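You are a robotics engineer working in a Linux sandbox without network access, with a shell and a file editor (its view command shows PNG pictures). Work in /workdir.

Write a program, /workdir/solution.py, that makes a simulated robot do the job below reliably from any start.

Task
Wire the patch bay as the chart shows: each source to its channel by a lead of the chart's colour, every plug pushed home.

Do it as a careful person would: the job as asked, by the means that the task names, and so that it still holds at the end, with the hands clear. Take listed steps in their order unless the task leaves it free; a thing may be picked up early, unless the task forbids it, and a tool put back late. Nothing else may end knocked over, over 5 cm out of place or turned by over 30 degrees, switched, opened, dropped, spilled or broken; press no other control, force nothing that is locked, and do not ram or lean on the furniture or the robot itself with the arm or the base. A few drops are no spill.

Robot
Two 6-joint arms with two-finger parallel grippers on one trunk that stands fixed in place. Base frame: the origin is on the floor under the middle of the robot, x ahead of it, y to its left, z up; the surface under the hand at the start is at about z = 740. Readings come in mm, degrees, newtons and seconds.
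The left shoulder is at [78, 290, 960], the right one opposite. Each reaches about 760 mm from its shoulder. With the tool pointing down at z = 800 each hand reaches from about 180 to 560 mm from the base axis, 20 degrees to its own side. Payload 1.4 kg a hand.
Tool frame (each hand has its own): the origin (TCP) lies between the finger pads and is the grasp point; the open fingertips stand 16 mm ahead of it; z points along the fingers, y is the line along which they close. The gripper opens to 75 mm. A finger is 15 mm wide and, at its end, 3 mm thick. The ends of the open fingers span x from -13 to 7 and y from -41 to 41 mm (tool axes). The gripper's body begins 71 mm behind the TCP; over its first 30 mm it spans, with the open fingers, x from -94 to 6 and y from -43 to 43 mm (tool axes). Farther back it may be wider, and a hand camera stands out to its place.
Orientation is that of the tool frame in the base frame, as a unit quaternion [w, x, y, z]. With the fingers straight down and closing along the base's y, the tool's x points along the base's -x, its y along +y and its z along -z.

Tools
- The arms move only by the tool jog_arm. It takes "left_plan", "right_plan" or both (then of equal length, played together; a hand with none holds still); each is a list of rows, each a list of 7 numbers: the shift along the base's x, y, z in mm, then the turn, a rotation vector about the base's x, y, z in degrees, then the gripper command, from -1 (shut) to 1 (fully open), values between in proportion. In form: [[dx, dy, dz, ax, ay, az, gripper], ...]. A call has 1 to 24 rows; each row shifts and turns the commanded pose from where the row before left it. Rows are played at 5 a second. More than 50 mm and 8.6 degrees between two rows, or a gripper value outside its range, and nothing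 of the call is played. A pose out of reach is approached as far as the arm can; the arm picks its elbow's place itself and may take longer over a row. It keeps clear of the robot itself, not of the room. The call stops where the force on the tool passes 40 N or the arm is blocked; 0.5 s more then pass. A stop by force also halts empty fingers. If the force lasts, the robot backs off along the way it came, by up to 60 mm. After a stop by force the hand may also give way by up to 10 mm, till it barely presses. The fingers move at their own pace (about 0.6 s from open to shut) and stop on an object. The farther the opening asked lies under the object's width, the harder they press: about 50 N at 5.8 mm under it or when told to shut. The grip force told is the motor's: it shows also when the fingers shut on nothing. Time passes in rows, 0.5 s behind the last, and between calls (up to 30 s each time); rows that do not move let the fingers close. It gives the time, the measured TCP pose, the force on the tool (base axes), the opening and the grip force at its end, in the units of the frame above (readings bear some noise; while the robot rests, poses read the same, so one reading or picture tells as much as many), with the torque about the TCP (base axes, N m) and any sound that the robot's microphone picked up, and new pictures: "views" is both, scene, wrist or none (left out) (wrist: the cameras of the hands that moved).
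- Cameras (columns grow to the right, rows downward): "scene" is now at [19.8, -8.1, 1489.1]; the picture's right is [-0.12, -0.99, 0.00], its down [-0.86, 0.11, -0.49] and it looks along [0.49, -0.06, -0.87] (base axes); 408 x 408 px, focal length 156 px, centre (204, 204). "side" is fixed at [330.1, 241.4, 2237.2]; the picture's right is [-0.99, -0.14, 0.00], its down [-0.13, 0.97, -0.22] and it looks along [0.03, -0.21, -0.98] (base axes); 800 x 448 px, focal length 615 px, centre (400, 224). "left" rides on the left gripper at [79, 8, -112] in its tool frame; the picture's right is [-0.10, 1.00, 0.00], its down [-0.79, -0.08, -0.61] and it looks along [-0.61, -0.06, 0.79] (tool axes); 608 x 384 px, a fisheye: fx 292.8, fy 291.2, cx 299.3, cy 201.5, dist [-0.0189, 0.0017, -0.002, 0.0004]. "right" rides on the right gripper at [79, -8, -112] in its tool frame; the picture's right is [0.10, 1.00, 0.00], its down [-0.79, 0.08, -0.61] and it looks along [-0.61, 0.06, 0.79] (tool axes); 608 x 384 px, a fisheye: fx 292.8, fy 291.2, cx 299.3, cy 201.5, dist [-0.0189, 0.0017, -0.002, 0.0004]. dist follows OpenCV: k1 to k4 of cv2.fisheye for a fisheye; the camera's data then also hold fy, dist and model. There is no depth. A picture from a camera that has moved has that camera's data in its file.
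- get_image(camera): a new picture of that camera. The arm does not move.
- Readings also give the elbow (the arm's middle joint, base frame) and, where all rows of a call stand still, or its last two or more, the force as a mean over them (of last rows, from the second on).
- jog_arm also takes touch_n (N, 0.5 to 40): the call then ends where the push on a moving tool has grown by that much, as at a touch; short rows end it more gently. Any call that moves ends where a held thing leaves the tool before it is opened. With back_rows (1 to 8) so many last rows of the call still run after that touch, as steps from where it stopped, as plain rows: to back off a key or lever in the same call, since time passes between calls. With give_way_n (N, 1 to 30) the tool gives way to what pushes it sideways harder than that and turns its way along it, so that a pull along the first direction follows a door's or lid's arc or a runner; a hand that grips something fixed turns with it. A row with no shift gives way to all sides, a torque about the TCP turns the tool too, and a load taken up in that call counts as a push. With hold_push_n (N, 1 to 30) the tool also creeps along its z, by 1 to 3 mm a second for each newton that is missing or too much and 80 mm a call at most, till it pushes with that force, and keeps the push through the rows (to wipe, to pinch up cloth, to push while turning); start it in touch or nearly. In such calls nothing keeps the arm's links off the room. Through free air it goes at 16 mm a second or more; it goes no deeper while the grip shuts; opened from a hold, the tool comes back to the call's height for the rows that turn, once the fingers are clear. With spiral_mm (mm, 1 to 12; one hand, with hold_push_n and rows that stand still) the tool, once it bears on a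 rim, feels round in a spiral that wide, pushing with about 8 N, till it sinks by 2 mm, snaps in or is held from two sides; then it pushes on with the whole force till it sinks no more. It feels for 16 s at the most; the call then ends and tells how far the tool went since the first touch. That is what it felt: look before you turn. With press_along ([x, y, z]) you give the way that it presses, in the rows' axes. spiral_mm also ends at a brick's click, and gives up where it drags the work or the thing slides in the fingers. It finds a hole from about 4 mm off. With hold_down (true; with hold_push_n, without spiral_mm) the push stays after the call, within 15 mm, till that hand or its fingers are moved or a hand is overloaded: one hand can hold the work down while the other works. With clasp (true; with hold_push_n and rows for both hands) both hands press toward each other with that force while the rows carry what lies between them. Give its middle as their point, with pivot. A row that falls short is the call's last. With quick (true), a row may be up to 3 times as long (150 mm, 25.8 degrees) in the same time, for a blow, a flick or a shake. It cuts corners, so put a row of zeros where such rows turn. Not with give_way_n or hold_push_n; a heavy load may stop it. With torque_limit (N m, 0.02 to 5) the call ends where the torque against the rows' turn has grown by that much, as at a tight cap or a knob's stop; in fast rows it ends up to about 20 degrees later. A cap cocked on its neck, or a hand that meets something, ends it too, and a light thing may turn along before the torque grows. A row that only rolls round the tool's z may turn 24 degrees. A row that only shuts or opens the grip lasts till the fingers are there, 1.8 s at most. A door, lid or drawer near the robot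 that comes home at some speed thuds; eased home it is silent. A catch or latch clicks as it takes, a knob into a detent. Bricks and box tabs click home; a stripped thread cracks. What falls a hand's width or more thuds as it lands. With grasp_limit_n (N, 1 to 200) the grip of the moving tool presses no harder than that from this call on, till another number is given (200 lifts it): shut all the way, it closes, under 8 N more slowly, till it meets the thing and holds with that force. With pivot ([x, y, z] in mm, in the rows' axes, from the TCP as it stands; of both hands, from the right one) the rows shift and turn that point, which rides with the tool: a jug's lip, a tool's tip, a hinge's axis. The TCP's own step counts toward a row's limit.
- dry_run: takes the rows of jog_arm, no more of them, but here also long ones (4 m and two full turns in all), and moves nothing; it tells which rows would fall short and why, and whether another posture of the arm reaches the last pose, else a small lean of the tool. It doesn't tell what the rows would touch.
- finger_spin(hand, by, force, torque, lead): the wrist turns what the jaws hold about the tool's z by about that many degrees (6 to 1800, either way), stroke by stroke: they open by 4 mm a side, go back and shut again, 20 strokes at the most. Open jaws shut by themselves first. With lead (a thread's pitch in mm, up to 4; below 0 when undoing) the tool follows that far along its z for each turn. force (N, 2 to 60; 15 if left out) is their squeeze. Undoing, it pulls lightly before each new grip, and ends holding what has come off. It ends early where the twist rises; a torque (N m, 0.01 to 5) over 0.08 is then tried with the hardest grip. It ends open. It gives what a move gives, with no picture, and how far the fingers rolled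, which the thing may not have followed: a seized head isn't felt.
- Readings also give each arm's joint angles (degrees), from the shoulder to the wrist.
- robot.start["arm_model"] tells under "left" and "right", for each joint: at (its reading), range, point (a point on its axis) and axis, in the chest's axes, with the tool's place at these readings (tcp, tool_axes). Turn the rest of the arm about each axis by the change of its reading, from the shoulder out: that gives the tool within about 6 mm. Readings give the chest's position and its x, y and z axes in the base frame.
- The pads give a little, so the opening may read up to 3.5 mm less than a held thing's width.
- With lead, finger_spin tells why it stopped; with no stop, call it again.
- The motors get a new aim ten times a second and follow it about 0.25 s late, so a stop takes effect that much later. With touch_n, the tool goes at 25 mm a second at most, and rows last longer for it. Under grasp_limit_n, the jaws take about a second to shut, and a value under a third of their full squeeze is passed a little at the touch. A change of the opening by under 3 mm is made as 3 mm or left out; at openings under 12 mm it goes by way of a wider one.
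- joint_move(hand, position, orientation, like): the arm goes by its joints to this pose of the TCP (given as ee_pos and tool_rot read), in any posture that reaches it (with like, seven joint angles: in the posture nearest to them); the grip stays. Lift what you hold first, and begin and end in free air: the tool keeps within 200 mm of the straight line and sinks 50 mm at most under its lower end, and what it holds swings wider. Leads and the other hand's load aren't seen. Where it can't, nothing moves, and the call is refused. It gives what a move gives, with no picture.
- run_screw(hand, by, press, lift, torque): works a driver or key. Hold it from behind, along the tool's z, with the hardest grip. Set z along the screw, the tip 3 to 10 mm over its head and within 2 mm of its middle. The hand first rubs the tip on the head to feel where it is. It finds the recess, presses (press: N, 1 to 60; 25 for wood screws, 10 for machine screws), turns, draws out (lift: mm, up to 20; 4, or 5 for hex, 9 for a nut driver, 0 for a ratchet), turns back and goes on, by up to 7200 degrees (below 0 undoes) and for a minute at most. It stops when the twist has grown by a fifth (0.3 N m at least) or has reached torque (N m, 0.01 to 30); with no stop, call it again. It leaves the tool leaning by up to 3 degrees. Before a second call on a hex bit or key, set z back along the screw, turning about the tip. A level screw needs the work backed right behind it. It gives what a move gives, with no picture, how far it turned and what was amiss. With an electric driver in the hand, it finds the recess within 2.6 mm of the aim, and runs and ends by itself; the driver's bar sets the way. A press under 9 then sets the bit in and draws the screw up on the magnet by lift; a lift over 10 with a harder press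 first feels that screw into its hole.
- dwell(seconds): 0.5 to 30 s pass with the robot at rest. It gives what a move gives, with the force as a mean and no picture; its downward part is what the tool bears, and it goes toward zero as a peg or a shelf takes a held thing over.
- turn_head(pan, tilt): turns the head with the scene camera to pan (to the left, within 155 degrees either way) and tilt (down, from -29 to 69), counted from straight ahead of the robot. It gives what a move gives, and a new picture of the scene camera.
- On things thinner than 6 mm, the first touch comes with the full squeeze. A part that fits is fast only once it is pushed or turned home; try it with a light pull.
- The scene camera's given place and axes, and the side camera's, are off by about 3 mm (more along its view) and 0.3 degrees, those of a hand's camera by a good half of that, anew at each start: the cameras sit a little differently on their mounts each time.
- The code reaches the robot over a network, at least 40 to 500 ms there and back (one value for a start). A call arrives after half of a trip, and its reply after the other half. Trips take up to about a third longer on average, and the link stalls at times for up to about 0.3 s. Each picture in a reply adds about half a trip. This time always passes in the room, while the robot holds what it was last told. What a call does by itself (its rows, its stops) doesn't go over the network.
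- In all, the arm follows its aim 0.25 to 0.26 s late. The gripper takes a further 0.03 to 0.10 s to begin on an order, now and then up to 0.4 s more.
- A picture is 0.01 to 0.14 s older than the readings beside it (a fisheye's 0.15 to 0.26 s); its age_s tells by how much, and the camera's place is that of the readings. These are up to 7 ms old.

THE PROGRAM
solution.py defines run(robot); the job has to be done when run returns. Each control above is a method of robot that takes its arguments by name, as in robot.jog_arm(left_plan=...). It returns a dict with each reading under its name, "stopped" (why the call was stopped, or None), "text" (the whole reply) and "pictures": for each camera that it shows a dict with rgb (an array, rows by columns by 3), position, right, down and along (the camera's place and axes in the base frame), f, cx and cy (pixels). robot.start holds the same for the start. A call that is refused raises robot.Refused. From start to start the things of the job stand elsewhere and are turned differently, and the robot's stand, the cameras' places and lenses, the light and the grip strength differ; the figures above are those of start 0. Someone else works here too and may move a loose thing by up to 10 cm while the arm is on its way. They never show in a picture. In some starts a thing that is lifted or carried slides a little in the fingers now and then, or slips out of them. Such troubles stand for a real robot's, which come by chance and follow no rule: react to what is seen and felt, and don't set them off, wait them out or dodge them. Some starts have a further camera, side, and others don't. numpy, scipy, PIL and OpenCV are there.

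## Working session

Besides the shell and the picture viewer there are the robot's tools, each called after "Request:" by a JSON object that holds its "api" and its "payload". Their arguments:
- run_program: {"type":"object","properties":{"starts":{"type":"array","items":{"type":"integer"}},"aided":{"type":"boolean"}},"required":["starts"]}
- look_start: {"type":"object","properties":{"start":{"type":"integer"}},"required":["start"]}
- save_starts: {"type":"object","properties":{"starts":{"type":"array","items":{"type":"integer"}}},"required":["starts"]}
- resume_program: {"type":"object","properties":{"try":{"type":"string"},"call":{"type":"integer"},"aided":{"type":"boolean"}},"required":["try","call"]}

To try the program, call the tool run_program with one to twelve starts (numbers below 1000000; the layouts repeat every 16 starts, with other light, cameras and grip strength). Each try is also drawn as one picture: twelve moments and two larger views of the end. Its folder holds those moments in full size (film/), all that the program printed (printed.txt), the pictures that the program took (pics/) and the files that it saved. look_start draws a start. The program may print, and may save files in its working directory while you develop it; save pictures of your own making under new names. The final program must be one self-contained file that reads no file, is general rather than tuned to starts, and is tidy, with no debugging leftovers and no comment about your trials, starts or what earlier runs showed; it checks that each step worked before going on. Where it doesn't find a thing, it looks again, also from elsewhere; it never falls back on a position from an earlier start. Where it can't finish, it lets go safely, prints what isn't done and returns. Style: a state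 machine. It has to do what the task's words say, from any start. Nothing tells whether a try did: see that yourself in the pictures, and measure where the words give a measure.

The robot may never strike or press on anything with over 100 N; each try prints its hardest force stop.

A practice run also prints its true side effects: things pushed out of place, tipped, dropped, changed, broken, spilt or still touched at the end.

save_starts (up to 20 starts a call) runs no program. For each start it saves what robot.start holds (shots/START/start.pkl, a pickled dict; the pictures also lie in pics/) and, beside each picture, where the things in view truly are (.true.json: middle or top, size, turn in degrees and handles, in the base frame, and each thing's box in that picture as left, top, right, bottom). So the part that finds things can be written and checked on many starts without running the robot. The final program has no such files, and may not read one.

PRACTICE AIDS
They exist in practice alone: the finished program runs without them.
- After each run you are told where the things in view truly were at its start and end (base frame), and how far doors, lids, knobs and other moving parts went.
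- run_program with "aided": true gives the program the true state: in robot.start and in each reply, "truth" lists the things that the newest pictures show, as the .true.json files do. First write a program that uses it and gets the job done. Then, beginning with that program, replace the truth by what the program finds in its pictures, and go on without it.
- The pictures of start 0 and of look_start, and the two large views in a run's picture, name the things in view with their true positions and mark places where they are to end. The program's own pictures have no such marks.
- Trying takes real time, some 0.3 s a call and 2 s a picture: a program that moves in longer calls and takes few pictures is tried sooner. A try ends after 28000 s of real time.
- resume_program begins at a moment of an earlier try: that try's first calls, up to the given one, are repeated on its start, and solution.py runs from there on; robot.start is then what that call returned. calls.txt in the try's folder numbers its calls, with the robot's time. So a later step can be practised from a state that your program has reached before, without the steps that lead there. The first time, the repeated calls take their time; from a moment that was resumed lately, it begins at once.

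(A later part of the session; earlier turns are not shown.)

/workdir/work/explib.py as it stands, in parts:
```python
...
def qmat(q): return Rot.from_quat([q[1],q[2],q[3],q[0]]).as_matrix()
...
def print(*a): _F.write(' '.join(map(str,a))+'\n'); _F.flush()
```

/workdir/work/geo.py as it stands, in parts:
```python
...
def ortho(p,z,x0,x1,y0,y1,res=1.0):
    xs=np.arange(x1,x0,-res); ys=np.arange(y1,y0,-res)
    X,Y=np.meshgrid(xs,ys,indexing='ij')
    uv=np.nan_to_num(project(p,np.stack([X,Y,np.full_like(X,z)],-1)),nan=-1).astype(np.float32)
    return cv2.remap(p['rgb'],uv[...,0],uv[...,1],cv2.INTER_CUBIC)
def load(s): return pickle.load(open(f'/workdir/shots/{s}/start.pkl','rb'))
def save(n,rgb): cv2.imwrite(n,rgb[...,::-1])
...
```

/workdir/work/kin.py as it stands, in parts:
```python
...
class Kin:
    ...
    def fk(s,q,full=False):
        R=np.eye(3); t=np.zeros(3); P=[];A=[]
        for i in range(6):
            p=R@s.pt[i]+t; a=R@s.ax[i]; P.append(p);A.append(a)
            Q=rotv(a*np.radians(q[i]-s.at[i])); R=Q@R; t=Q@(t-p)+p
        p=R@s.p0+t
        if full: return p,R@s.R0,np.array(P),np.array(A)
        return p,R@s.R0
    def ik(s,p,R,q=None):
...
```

View /workdir/work/m.png

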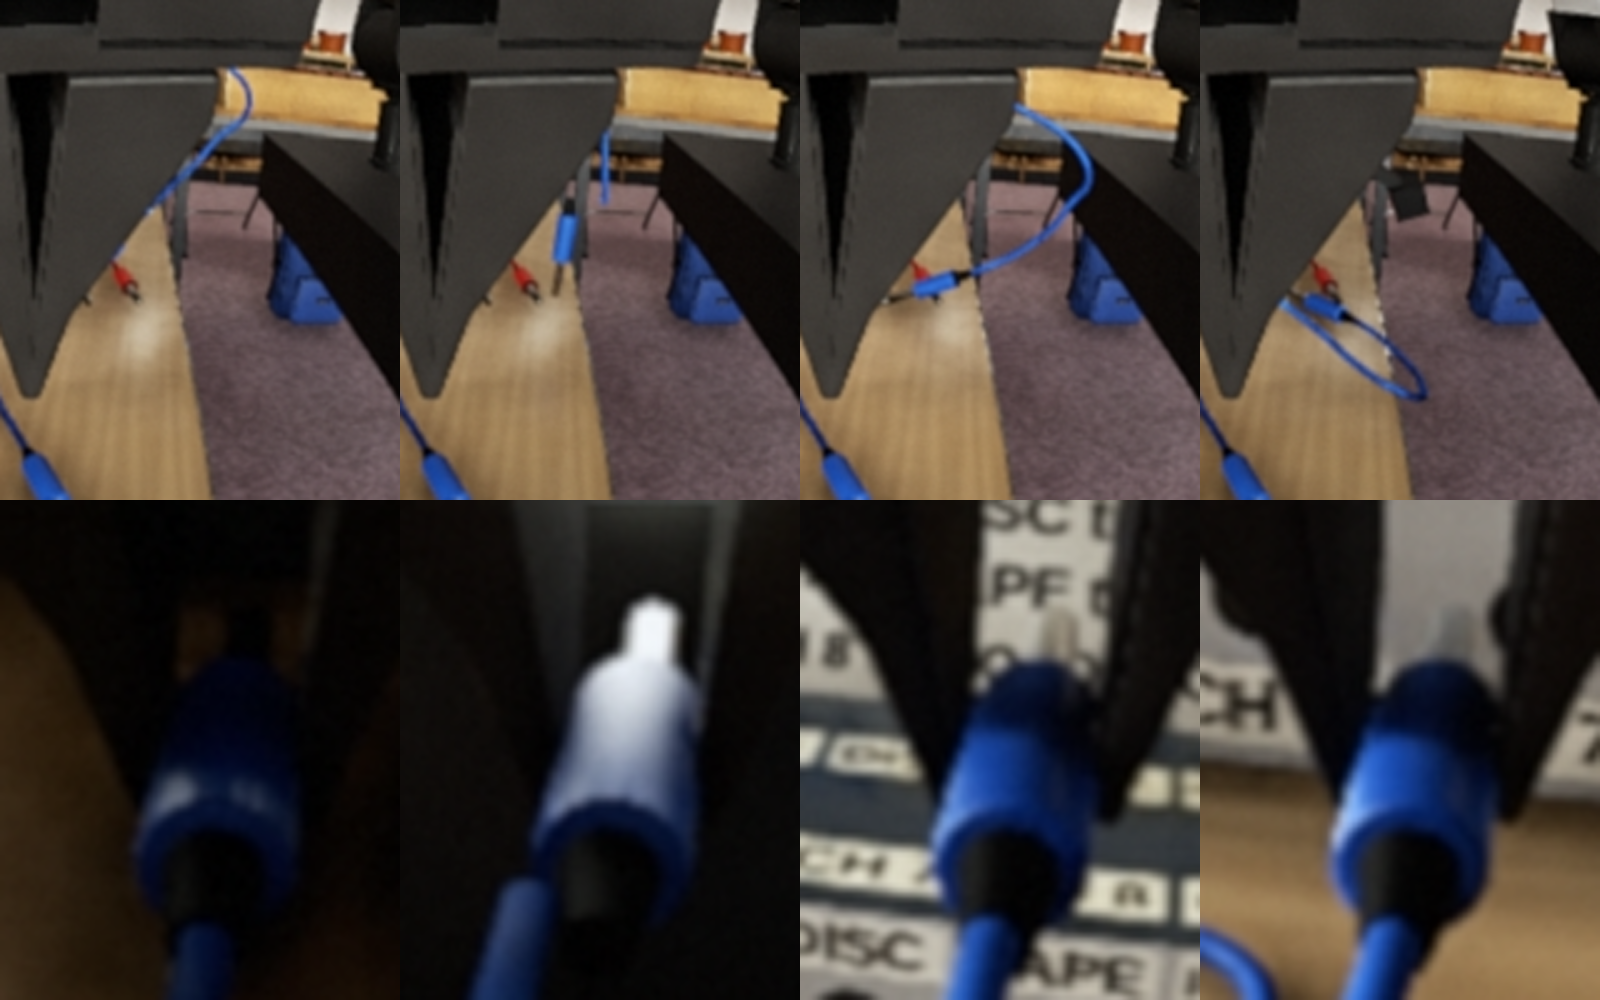

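```bash
cd /workdir; cat > work/t5.py <<'E'
import sys; sys.path.insert(0,'work')
from geo import *; from explib import *
L=pickle.load(open('runs/002_start0/log.pkl','rb'))
p=L[5]['pictures']['right']; a=cv2.resize(p['rgb'][::-1,::-1][235:315,65:205],None,fx=8,fy=8,interpolation=cv2.INTER_CUBIC)
p=load(0)['pictures']['left']; b=cv2.resize(p['rgb'][::-1,::-1][250:330,200:340],None,fx=8,fy=8,interpolation=cv2.INTER_CUBIC)
p=L[11]['pictures']['left']; c=cv2.resize(p['rgb'][::-1,::-1][280:360,300:440],None,fx=8,fy=8,interpolation=cv2.INTER_CUBIC)
L=pickle.load(open('runs/004_start0/log.pkl','rb'))
p=L[2]['pictures']['right']; d=cv2.resize(p['rgb'][::-1,::-1][190:290,130:305],None,fx=6.4,fy=6.4,interpolation=cv2.INTER_CUBIC)
m=np.vstack([np.hstack([a,b]),np.hstack([c,d])]); save('work/m.png',cv2.resize(m,None,fx=0.65,fy=0.65,interpolation=cv2.INTER_AREA))
p=load(0)['pictures']['left']
uv=np.array([607-200,383-250])
im=ortho(p,747,275,355,150,270,0.25).astype(float)
bl=im[...,2]-im[...,0]; m=bl>(np.percentile(bl,99)+np.median(bl))/2
m=cv2.morphologyEx(m.astype(np.uint8),cv2.MORPH_OPEN,np.ones((30,30)))
for c in cv2.findContours(m,cv2.RETR_EXTERNAL,cv2.CHAIN_APPROX_NONE)[0]: r=cv2.minAreaRect(c); print(np.array(r[0])/4,np.array(r[1])/4)
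E
python3 work/t5.py; cat work/out.txt out.txt 2>/dev/null
```

```text
[59.8 39.6] [36.9 13.5]
[71.9  4.8] [ 9.5 31.2]
```

View /workdir/work/m.png

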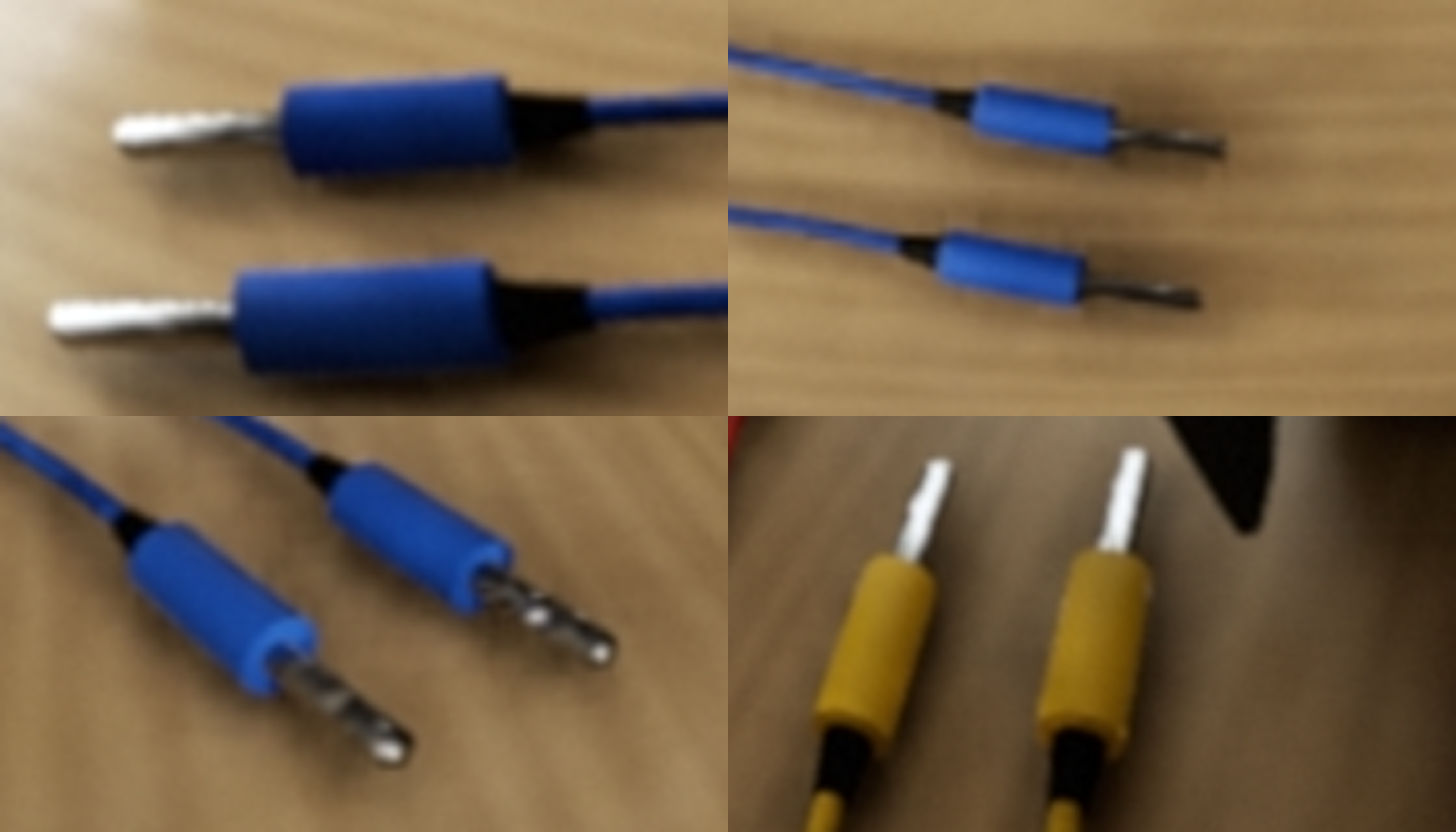

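```bash
cd /workdir; cat > work/t6.py <<'E'
import sys; sys.path.insert(0,'work')
from geo import *; from explib import rvec,qmat; from kin import Kin,J
np.set_printoptions(precision=2,suppress=True,linewidth=200)
for s in (0,6,11):
    L=pickle.load(open(f'runs/003_start{s}/log.pkl','rb')); K=Kin(load(s),'right'); X=[];Y=[];DQ=[]; prev=None
    for o in L[1:]:
        q=np.array(o['right_joint angles'])[J]; T=np.array(o['right_ee_pos']); R=qmat(o['right_tool_rot'])
        q2,_=K.ik(T,R,q); qc,_=K.ik(o['cp'],o['cR'],q); pp,RR,P,A=K.fk(q2,True)
        F=np.array(o['right_wrist_force']); M=np.array(o['right_torque'])
        tau=np.cross(A,(pp-P)/1000)@F+A@M
        X.append(qc-q2); Y.append(tau); DQ.append(q2-prev if prev is not None else q2*0); prev=q2
    X=np.array(X);Y=np.array(Y);DQ=np.array(DQ)
    for j in range(6):
        a=np.polyfit(np.radians(X[:,j]),Y[:,j],1); r=Y[:,j]-np.polyval(a,np.radians(X[:,j]))
        up=DQ[:,j]>1; dn=DQ[:,j]<-1
        print(s,j,'k',a,'res %.2f'%r.std(),'lag+ %.2f (%.2f) lag- %.2f (%.2f)'%(X[up,j].mean(),X[up,j].std(),X[dn,j].mean(),X[dn,j].std()))
    if s==0:
        for i in range(1,21): print(i,DQ[i],X[i])
E
python3 work/t6.py
```

```text
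0 0 k [-43.41  -0.15] res 0.36 lag+ -0.09 (0.15) lag- -0.30 (0.21)
0 1 k [9.53 0.06] res 0.39 lag+ 1.10 (0.18) lag- 0.51 (0.72)
0 2 k [-79.4   -0.35] res 0.46 lag+ -0.54 (0.75) lag- -1.21 (0.18)
0 3 k [34.06  0.18] res 0.54 lag+ 1.05 (0.37) lag- 0.20 (0.86)
0 4 k [ 2.48 -0.02] res 0.18 lag+ 0.81 (0.26) lag- -1.09 (0.22)
0 5 k [-8.55 -0.05] res 0.08 lag+ 0.60 (0.14) lag- -1.23 (0.30)
1 [ 0.42  0.06 -0.05 -0.07  0.28  0.58] [ 0.32 -0.48 -0.22 -0.5   0.67  0.27]
2 [ 0.73  0.01  0.02 -0.    0.37  0.65] [ 0.14  0.16 -0.93 -0.23  0.55  0.16]
3 [ 0.51  0.05 -0.54 -0.09  0.15  0.47] [ 0.18  0.77 -1.1   0.13  0.65  0.22]
4 [ 0.4   0.75 -0.88  0.14  0.19  0.48] [ 0.31  0.67 -0.93  0.26  0.7   0.26]
5 [-0.13 -0.03 -0.04  0.04 -0.03 -0.01] [-0.1   0.05 -0.19 -0.05  0.5  -0.26]
6 [-0.24 -0.2   0.2  -0.19  0.01 -0.17] [-0.4  -0.39  0.32 -0.13  0.25 -0.62]
7 [-0.38 -0.02  0.42  0.02  0.07 -0.43] [-0.57 -1.02  0.6  -0.43 -0.06 -0.73]
8 [-0.48 -0.5   0.65 -0.01 -0.07 -0.56] [-0.65 -1.15  0.65 -0.69 -0.24 -0.73]
9 [-0.05 -0.41  0.04 -0.11  0.03 -0.16] [-0.59 -1.1  -0.01  0.39 -0.28 -0.56]
10 [-0.06 -0.28 -0.14  0.75  0.03  0.12] [-0.54 -1.14 -0.53  0.62 -0.32 -0.69]
11 [-0.09 -0.45 -0.16  0.91 -0.05 -0.13] [-0.45 -1.01 -1.02  0.68 -0.27 -0.56]
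12 [ 0.03 -0.01  0.06 -0.04  0.01  0.03] [-0.47 -0.7  -0.42 -0.25 -0.27 -0.59]
13 [-0.01 -0.01  0.07 -0.57 -0.01 -0.  ] [-0.46 -0.35  0.14 -0.65 -0.26 -0.58]
14 [-0.02  0.01  0.05 -0.94 -0.03 -0.09] [-0.44 -0.01  0.72 -0.69 -0.24 -0.49]
15 [-0.37  0.14 -0.17  0.06  0.03 -0.25] [-0.61  0.43  0.33 -0.98 -0.52 -0.77]
16 [-0.55  0.32  0.15 -0.54 -0.08 -0.55] [-0.59  0.71 -0.4  -0.66 -0.68 -0.74]
17 [-0.49  0.7  -0.1  -0.02 -0.12 -0.45] [-0.62  0.6  -0.9  -0.82 -0.8  -0.79]
18 [ 0.05 -0.07  0.05 -0.06 -0.09 -0.07] [-0.14  0.07 -0.37 -0.55 -0.47 -0.21]
19 [ 0.31 -0.01  0.02 -0.04  0.02  0.06] [ 0.08 -0.51  0.19 -0.3  -0.25  0.25]
20 [ 0.16 -0.02  0.16  0.08  0.01  0.33] [ 0.45 -1.07  0.61 -0.17 -0.02  0.44]
6 0 k [-8.73  0.  ] res 0.37 lag+ -0.24 (0.27) lag- -0.15 (0.29)
6 1 k [12.54  0.15] res 0.39 lag+ 1.05 (0.33) lag- 0.40 (0.75)
6 2 k [-86.8   -0.32] res 0.49 lag+ -0.49 (0.78) lag- -1.22 (0.34)
6 3 k [27.53  0.39] res 0.68 lag+ 0.85 (0.33) lag- 0.00 (0.98)
6 4 k [ 1.12 -0.04] res 0.14 lag+ 0.92 (0.27) lag- -1.13 (0.25)
6 5 k [-8.09 -0.06] res 0.11 lag+ 0.48 (0.31) lag- -1.17 (0.38)
11 0 k [-17.71  -0.02] res 0.33 lag+ -0.13 (0.16) lag- -0.09 (0.23)
11 1 k [10.64  0.08] res 0.40 lag+ 1.04 (0.17) lag- 0.33 (0.75)
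11 2 k [-77.12  -0.05] res 0.49 lag+ -0.36 (0.81) lag- -1.03 (0.22)
11 3 k [25.24  0.33] res 0.60 lag+ 0.94 (0.32) lag- -0.02 (0.97)
11 4 k [ 1.37 -0.01] res 0.14 lag+ 0.94 (0.26) lag- -0.99 (0.27)
11 5 k [-6.99 -0.02] res 0.10 lag+ 0.95 (0.25) lag- -1.12 (0.35)
```

```bash
cd /workdir; cat > work/t6.py <<'E'
import sys; sys.path.insert(0,'work')
from geo import *; from explib import rvec,qmat; from kin import Kin,J
import builtins
np.set_printoptions(precision=2,suppress=True,linewidth=200)
for s in (0,6,11):
    L=pickle.load(open(f'runs/003_start{s}/log.pkl','rb')); K=Kin(load(s),'right'); D=[]
    for o in L[1:]:
        q=np.array(o['right_joint angles'])[J]; T=np.array(o['right_ee_pos']); R=qmat(o['right_tool_rot'])
        q2,_=K.ik(T,R,q); qc,_=K.ik(o['cp'],o['cR'],q); pp,RR,P,A=K.fk(q2,True)
        D.append((np.radians(qc-q2),np.cross(A,(pp-P)/1000),A,np.array(o['right_wrist_force']),np.array(o['right_torque'])))
    for name in ('pos','w1','w0.3','w0.1','w3','w10'):
        X=[];Y=[];XT=[];YT=[]
        for l,Jv,A,F,M in D:
            if name=='pos': Mx=np.linalg.pinv(Jv)
            else:
                w=float(name[1:]); Jf=np.hstack([Jv,A/w]); Mf=np.linalg.solve(Jf.T@Jf+0.003*np.eye(6),Jf.T); Mx=Mf[:3]
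            X.append(np.hstack([-Mx*l,Mx])); Y.append(F)
        X=np.vstack(X);Y=np.concatenate(Y); c=np.linalg.lstsq(X,Y,rcond=None)[0]
        print(s,name,c,(X@c-Y).std(),Y.std())
    X=np.vstack([np.hstack([-A.T*l,A.T]) for l,Jv,A,F,M in D]); Y=np.concatenate([d[4] for d in D]); c=np.linalg.lstsq(X,Y,rcond=None)[0]; print('torque',c,(X@c-Y).std(),Y.std())
E
python3 work/t6.py; rm -f out.txt
```

```text
0 pos [ 47.6   21.36 133.08  24.44 -18.82  48.49  -0.27   0.73  -1.55   1.09  -0.7   -2.72] 0.9293467718580387 2.1016109949765984
0 w1 [36.9  31.52 32.63  4.62  0.05  6.52 -1.19  0.1  -0.07  0.1   0.56  0.8 ] 0.8435132351535506 2.1016109949765984
0 w0.3 [36.78 31.45 32.34  4.44 -0.26  6.71 -0.88  0.1  -0.06  0.1   0.38  0.56] 0.8451331395229361 2.1016109949765984
0 w0.1 [36.77 31.45 32.31  4.42 -0.28  6.73 -0.85  0.1  -0.06  0.1   0.36  0.54] 0.8452547050973737 2.1016109949765984
0 w3 [37.75 31.99 35.71  6.03  1.02  5.75 -3.02  0.05 -0.15  0.06  1.62  2.37] 0.8198287198598235 2.1016109949765984
0 w10 [34.55 31.04 61.48 13.22 -3.1  17.94 -0.91  0.1  -0.27  0.12  0.4   0.94] 0.852952347881634 2.1016109949765984
torque [-1.38 -0.25 -0.09  3.58  3.83  2.89  0.02  0.    0.    0.   -0.01 -0.  ] 0.02353972051915094 0.051053880039317885
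6 pos [ 27.22  20.08 142.03  20.52 -33.   -27.75  -0.37   0.62  -1.24   0.79  -0.97  -1.4 ] 0.9530948472377113 2.1955297968780627
6 w1 [18.79 34.37 36.68  1.19 11.    2.65 -1.4   0.02 -0.21 -0.08  1.12  0.98] 0.8488079260477606 2.1955297968780627
6 w0.3 [18.67 34.29 36.35  1.03 10.94  2.66 -1.2   0.03 -0.2  -0.07  1.    0.82] 0.8513688312742388 2.1955297968780627
6 w0.1 [18.66 34.29 36.33  1.01 10.94  2.67 -1.19  0.03 -0.2  -0.07  0.99  0.8 ] 0.8515912633576738 2.1955297968780627
6 w3 [19.45 35.01 39.46  2.5  10.52  3.13 -2.42 -0.05 -0.3  -0.16  1.75  1.89] 0.8278720369541582 2.1955297968780627
6 w10 [14.02 33.46 66.66  8.51 -6.97 16.12 -0.68 -0.28 -0.49 -0.48  0.98  0.81] 0.8535681773514382 2.1955297968780627
torque [-0.36 -0.71 -0.8   2.95  3.76  2.46 -0.    0.    0.    0.   -0.   -0.01] 0.026246201257612508 0.05068426703428368
11 pos [ 22.14  20.88 124.85  22.57 -20.42  52.11  -0.08   0.39  -0.43   0.35  -0.36  -1.02] 1.0224896879119318 2.094713238160115
11 w1 [26.32 39.58 30.07  7.29 13.3  -0.28 -1.19  0.04 -0.08 -0.06  0.65  0.94] 0.7052663144158484 2.094713238160115
11 w0.3 [26.23 39.53 29.75  7.16 13.12 -0.25 -1.04  0.04 -0.07 -0.06  0.56  0.82] 0.705599651126085 2.094713238160115
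11 w0.1 [26.22 39.53 29.72  7.15 13.1  -0.24 -1.02  0.04 -0.07 -0.06  0.55  0.81] 0.7056272203979966 2.094713238160115
11 w3 [26.18 39.86 32.87  8.36 13.81  0.11 -1.91 -0.   -0.12 -0.11  1.06  1.6 ] 0.7039578226595016 2.094713238160115
11 w10 [15.62 37.19 57.84 13.51 10.03 12.49 -0.44  0.02 -0.08 -0.11  0.19  0.59] 0.8147954704006217 2.094713238160115
torque [-0.39 -0.17  0.11  3.43  3.75  2.6  -0.02 -0.   -0.   -0.   -0.01 -0.02] 0.023385111315978674 0.052211107038678234
```

```bash
mkdir -p /workdir/src; cd /workdir; cat > src/a_base.py <<'E'
import itertools

import cv2
import numpy as np
from scipy.optimize import nnls
from scipy.spatial.transform import Rotation

# ---------------------------------------------------------------------------
# Sizes of the things, in mm
# ---------------------------------------------------------------------------

TABLE_Z = 740.0
COLUMNS = 9
JACK_PITCH = 44.0
JACK_RING_RADIUS = 8.0
ROW_HEIGHTS = (66.0, 30.0)          # sources above, channels below
BAY_SIZE = (110.0, 428.0, 95.0)
# Bay frame: origin at the foot of the front's middle, x into the bay, z up.
JACKS = np.array([[0.0, (COLUMNS // 2 - column) * JACK_PITCH, height]
                  for height in ROW_HEIGHTS for column in range(COLUMNS)])

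PLUG_RADIUS = 7.0
PLUG_HALF = 17.0                    # half the length of the coloured body
PIN_LENGTH = 30.0
BOOT_LENGTH = 12.0
BOOT_RADII = (4.6, 2.8)
COLOURS = ("red", "blue", "yellow")

UP = np.array([0.0, 0.0, 1.0])


# ---------------------------------------------------------------------------
# Geometry
# ---------------------------------------------------------------------------

def unit(v):
    v = np.asarray(v, float)
    return v / np.maximum(np.linalg.norm(v, axis=-1, keepdims=True), 1e-9)


def turn(vector):
    """Rotation matrix of a rotation vector in degrees."""
    return cv2.Rodrigues(np.radians(np.asarray(vector, float)))[0]


def turn_vector(matrix):
    return np.degrees(Rotation.from_matrix(matrix).as_rotvec())


def heading(yaw):
    return np.array([np.cos(np.radians(yaw)), np.sin(np.radians(yaw)), 0.0])


def yaw_of(v):
    return float(np.degrees(np.arctan2(v[1], v[0])))


def wrap(angle):
    return (angle + 180.0) % 360.0 - 180.0


def attitude(yaw, tilt, roll=0.0):
    """Tool axes: fingers down, swung forward by tilt, leant right by roll, turned by yaw."""
    return turn([0, 0, yaw]) @ turn([roll, 0, 0]) @ turn([0, -tilt, 0]) @ np.diag([-1.0, 1.0, -1.0])


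def sample(image, uv):
    """Bilinear samples of an image at any array of pixel positions."""
    flat = np.nan_to_num(uv.reshape(-1, 2), nan=-9.0).astype(np.float32)
    count = len(flat)
    flat = np.pad(flat, ((0, -count % 512), (0, 0))).reshape(-1, 512, 2)
    out = cv2.remap(image, flat, None, cv2.INTER_LINEAR, borderMode=cv2.BORDER_REPLICATE)
    return out.reshape((-1,) + image.shape[2:])[:count].reshape(uv.shape[:-1] + image.shape[2:])


class View:
    """A hand camera's picture and the camera's pose (axes: right, down, along as columns)."""

    def __init__(self, picture):
        self.rgb = np.asarray(picture["rgb"])
        self.focal = np.array([picture["f"], picture.get("fy", picture["f"])], float)
        self.centre = np.array([picture["cx"], picture["cy"]], float)
        self.dist = np.array(picture["dist"], float)
        self.origin = np.array(picture["position"], float)
        u, _, v = np.linalg.svd(np.array([picture[k] for k in ("right", "down", "along")], float).T)
        self.axes = u @ v
        self.layers = {}

    def placed(self, origin, axes):
        """The same picture with another camera pose."""
        other = object.__new__(View)
        other.__dict__.update(self.__dict__, origin=origin, axes=axes)
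        return other

    def _stretch(self, theta):
        t, k = theta * theta, self.dist
        return 1 + t * (k[0] + t * (k[1] + t * (k[2] + t * k[3])))

    def project(self, points):
        local = (np.asarray(points, float) - self.origin) @ self.axes
        radius = np.maximum(np.hypot(local[..., 0], local[..., 1]), 1e-9)
        theta = np.minimum(np.arctan2(radius, local[..., 2]), 1.7)
        return self.centre + self.focal * local[..., :2] * (theta * self._stretch(theta) / radius)[..., None]

    def rays(self, uv):
        xy = (np.asarray(uv, float) - self.centre) / self.focal
        bent = np.maximum(np.linalg.norm(xy, axis=-1), 1e-9)
        theta = bent
        for _ in range(5):
            theta = bent / self._stretch(theta)
        local = np.concatenate([xy * (np.sin(theta) / bent)[..., None], np.cos(theta)[..., None]], -1)
        return local @ self.axes.T

    def shows(self, uv, margin=3):
        """Which pixel positions lie in the picture and inside the lens's circle."""
        height, width = self.rgb.shape[:2]
        return ((uv[..., 0] > margin) & (uv[..., 0] < width - 1 - margin)
                & (uv[..., 1] > margin) & (uv[..., 1] < height - 1 - margin)
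                & (np.linalg.norm((uv - self.centre) / self.focal, axis=-1) < 1.02))

    def layer(self, name):
        """Brightness, or how strongly each pixel has one of the leads' colours."""
        if name not in self.layers:
            smooth = cv2.GaussianBlur(self.rgb.astype(np.float32), (0, 0), 0.6)
            r, g, b = cv2.split(smooth)
            self.layers.update(
                grey=(r + g + b) / 3,
                red=(r - np.maximum(g, b)) / (r + g + 24),
                blue=(b - r) / (b + r + 24),
                yellow=(g - b) / (g + b + 24) - 1.5 * np.maximum((r - g) / (r + g + 24) - 0.2, 0))
        return self.layers[name]
E
cat > src/c_plug.py <<'E'


# ---------------------------------------------------------------------------
# Plugs: outline fit
# ---------------------------------------------------------------------------

def outline(eye, centre, axis, ends, radii, count):
    """Closed outline, as seen from eye, of cones given by arrays of centres and axes.

    Gives the points and, for each, how far round it lies from the side facing the eye.
    """
    offset = eye - centre
    level = np.sum(offset * axis, -1, keepdims=True)
    across = offset - level * axis
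    distance = np.maximum(np.linalg.norm(across, axis=-1, keepdims=True), radii[0] + 0.5)
    near = unit(across)
    side = np.cross(axis, near)
    limb = np.arccos(np.mean(radii) / distance)
    arc = np.linspace(1, -1, count + 2)[1:-1]
    run = np.linspace(0, 1, count)
    rear = np.where(level < ends[0], np.pi - arc * (np.pi - limb), arc * limb)
    front = np.where(level > ends[1], np.pi + arc * (np.pi - limb), -arc * limb)
    angle = np.concatenate([rear, -limb + 0 * run, front, limb + 0 * run], -1)
    share = np.concatenate([0 * run, run, 0 * run + 1, run[::-1]])
    station = ends[0] + share * (ends[1] - ends[0])
    radius = radii[0] + share * (radii[1] - radii[0])
    spokes = np.cos(angle)[..., None] * near[..., None, :] + np.sin(angle)[..., None] * side[..., None, :]
    return centre[..., None, :] + station[:, None] * axis[..., None, :] + radius[:, None] * spokes, angle


def outward(uv):
    """Outward normals of closed pixel outlines."""
    tangent = np.roll(uv, -1, -2) - np.roll(uv, 1, -2)
    normal = unit(np.stack([tangent[..., 1], -tangent[..., 0]], -1))
    sense = np.sum(normal * (uv - uv.mean(-2, keepdims=True)), (-1, -2), keepdims=True)
    return normal * np.sign(sense)


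def plug_edges(view, centre, axis, count):
    """Pixels, normals and weights of the outlines of a plug's body and of its black boot."""
    body, angle = outline(view.origin, centre, axis, (-PLUG_HALF, PLUG_HALF), (PLUG_RADIUS,) * 2, count)
    boot, _ = outline(view.origin, centre, axis, (-PLUG_HALF - BOOT_LENGTH, -PLUG_HALF),
                      BOOT_RADII[::-1], count // 2)
    body, boot = view.project(body), view.project(boot)
    behind = np.sum((view.origin - centre) * axis, -1, keepdims=True) < 0
    body_weight = 1.0 * (np.cos(angle) > -0.7)
    boot_weight = behind * np.repeat([0.0, 0.7, 1.0, 0.7], count // 2)
    return (np.concatenate([body, boot], -2), np.concatenate([outward(body), outward(boot)], -2),
            np.concatenate([body_weight, boot_weight], -1))


def edge_strength(view, colour, uv, normal, count, reach):
    """How well the picture steps at these outline pixels from plug to surroundings."""
    inner, outer = uv - reach * normal, uv + reach * normal
    tint = sample(view.layer(colour), inner) - sample(view.layer(colour), outer)
    if "root" not in view.layers:
        view.layers["root"] = np.sqrt(cv2.GaussianBlur(view.rgb.astype(np.float32), (0, 0), 0.6) + 4)
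    step = (sample(view.layers["root"], outer) - sample(view.layers["root"], inner)) / 8
    body = np.linalg.norm(step, axis=-1) * np.clip(0.25 + 5 * tint, 0, 1)
    boot = np.maximum(step.sum(-1), 0) / np.sqrt(3)
    return np.where(np.arange(uv.shape[-2]) < 4 * count, body, boot)


class Plug:
    """A plug's body centre and the direction of its pin."""

    def __init__(self, colour, centre, axis, quality=0.0):
        self.colour, self.centre, self.axis, self.quality = colour, np.array(centre, float), unit(axis), quality

    @property
    def tip(self):
        return self.centre + (PLUG_HALF + PIN_LENGTH) * self.axis

    @property
    def yaw(self):
        return yaw_of(self.axis)

    def moved(self, rotation, shift):
        return Plug(self.colour, rotation @ self.centre + shift, rotation @ self.axis, self.quality)


def fit_plug(view, guess, across, spread, search=None):
    """Fit a plug's outline to the picture.

    The five unknowns are shifts along the axis, along `across` and square to both (mm), and
    swings of the axis toward those two (degrees). `spread` is how far each may plausibly be
    from the guess; `search` gives, for each, the values to try first.
    """
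    colour = guess.colour
    side = unit(across - np.dot(across, guess.axis) * guess.axis)
    frame = np.array([guess.axis, side, np.cross(guess.axis, side)])
    spread = np.array(spread, float)

    def pose(x):
        return guess.centre + x[..., :3] @ frame, unit(guess.axis + np.radians(x[..., 3:]) @ frame[1:])

    def refine(x):
        count, quality = 14, 0.0
        for reach in (3.0, 2.0, 1.5, 1.5, 1.25):
            uv, normal, weight = plug_edges(view, *pose(x + np.vstack([np.zeros(5), 0.1 * np.eye(5)])), count)
            slope = (np.sum((uv[1:] - uv[0]) * normal[0], -1) / 0.1).T
            offsets = np.arange(-reach, reach + 0.01, 0.25)
            strength = edge_strength(view, colour, uv[0] + offsets[:, None, None] * normal[0], normal[0], count, 1.0)
            peak = strength.max(0)
            crest = np.maximum(strength - 0.75 * peak, 0) + 1e-9
            error = offsets @ crest / crest.sum(0)
            usable = weight[0] * view.shows(uv[0])
            trust = usable * np.minimum(peak / 0.2, 1) / (1 + (error / (0.5 * reach)) ** 2) / 0.5 ** 2
            hessian = slope.T @ (slope * trust[:, None]) + np.diag(spread ** -2)
            x = x + np.linalg.solve(hessian, slope.T @ (trust * error) - x / spread ** 2)
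            quality = np.sum(usable * np.minimum(peak / 0.15, 1) * np.exp(-error ** 2)) / weight[0].sum()
        return quality - 0.005 * np.sum((x / spread) ** 2), quality, x

    starts = np.zeros((1, 5))
    if search is not None:
        trials = np.array(list(itertools.product(*search)), float)
        uv, normal, weight = plug_edges(view, *pose(trials), 6)
        strength = np.sqrt(edge_strength(view, colour, uv, normal, 6, 2.0))
        score = np.sum(weight * strength, -1) / weight.sum(-1) - 0.003 * np.sum((trials / spread) ** 2, -1)
        starts = trials[np.argsort(-score)[:3]]
    _, quality, best = max(map(refine, starts), key=lambda result: result[0])
    return Plug(colour, *pose(best), quality)
E
cat > work/dbg.py <<'E'
import sys,pickle,glob,time
src=''.join(open(f).read() for f in sorted(glob.glob('/workdir/src/[a-y]_*.py')))
exec(compile(src,'sol','exec'))
np.set_printoptions(precision=2,suppress=True,linewidth=200)
def qmat(q): return Rotation.from_quat([q[1],q[2],q[3],q[0]]).as_matrix()
def draw(view,plug,size=50,k=5,label=None):
    uv,n,w=plug_edges(view,plug.centre,plug.axis,14); c=np.round(view.project(plug.centre)).astype(int)
    big=cv2.copyMakeBorder(view.rgb,200,200,200,200,0); c=np.clip(c,-100,[700,480])
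    im=cv2.resize(big[200+c[1]-size:200+c[1]+size,200+c[0]-size:200+c[0]+size],None,fx=k,fy=k,interpolation=cv2.INTER_CUBIC)
    im=(255*(im/255.)**0.7).astype(np.uint8)
    pin,_=outline(view.origin,plug.centre,plug.axis,(17,47),(3.2,3.2),6)
    for p,ww in list(zip(uv,w))+[(p,-1) for p in view.project(pin)]:
        if ww: cv2.circle(im,tuple(np.round((p-c+size+0.5)*k-0.5).astype(int).tolist()),1,(0,255,0) if ww>0 else (255,0,255),-1)
    im=im[::-1,::-1].copy()
    if label: cv2.putText(im,label,(3,14),0,0.5,(0,255,255),1)
    return im
def sheet(ims,cols,name='/workdir/work/m.png'):
    ims=list(ims)
    while len(ims)%cols: ims.append(np.zeros_like(ims[0]))
    cv2.imwrite(name,np.vstack([np.hstack(ims[i:i+cols]) for i in range(0,len(ims),cols)])[...,::-1])
E
cat > work/t7.py <<'E'
exec(open('/workdir/work/dbg.py').read())
L=pickle.load(open('runs/004_start0/log.pkl','rb')); ims=[]
for i,o in enumerate(L):
    if i<8 or 'right' not in o['pictures']: continue
    v=View(o['pictures']['right']); T=np.array(o['right_ee_pos']); R=qmat(o['right_tool_rot'])
    v=v.placed(R.T@(v.origin-T),R.T@v.axes); A=attitude(0,35)
    g=Plug('blue',A.T@[5,0,-10],A.T@[1,0,0]); t=time.time()
    p=fit_plug(v,g,np.array([0,1.,0]),(8,2,3,1,5),(np.arange(-12,13,3),(-2,0,2),np.arange(-6,7,1.5),(0,),np.arange(-10,11,5)))
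    print(i,A@p.centre,np.degrees(A@p.axis)[1:],'tip',A@p.tip,'%.2f'%p.quality,'%.2fs'%(time.time()-t)); ims.append(draw(v,p,40,5))
sheet(ims,4)
E
python3 work/t7.py
```

```text
8 [-2.86 -0.45 -8.25] [ 0.48 -3.09] tip [ 44.07  -0.06 -10.79] 0.66 0.06s
9 [-1.68 -0.79 -8.99] [ 0.6  -3.05] tip [ 45.25  -0.3  -11.49] 0.66 0.06s
10 [-5.55 -0.73 -6.3 ] [ 0.28 -1.27] tip [41.44 -0.5  -7.34] 0.74 0.03s
11 [-1.05  0.03 -9.  ] [ 0.66 -2.26] tip [ 45.91   0.57 -10.85] 0.69 0.03s
13 [ -0.64   0.29 -10.47] [-0.29 -0.17] tip [ 46.36   0.06 -10.62] 0.65 0.04s
15 [  0.35   0.04 -10.97] [0.23 1.01] tip [ 47.34   0.23 -10.15] 0.63 0.05s
18 [ -0.16   0.23 -10.55] [-0.28  0.93] tip [46.83  0.   -9.78] 0.68 0.03s
20 [  0.45   0.21 -10.82] [-0.08  0.54] tip [ 47.45   0.15 -10.37] 0.65 0.03s
```

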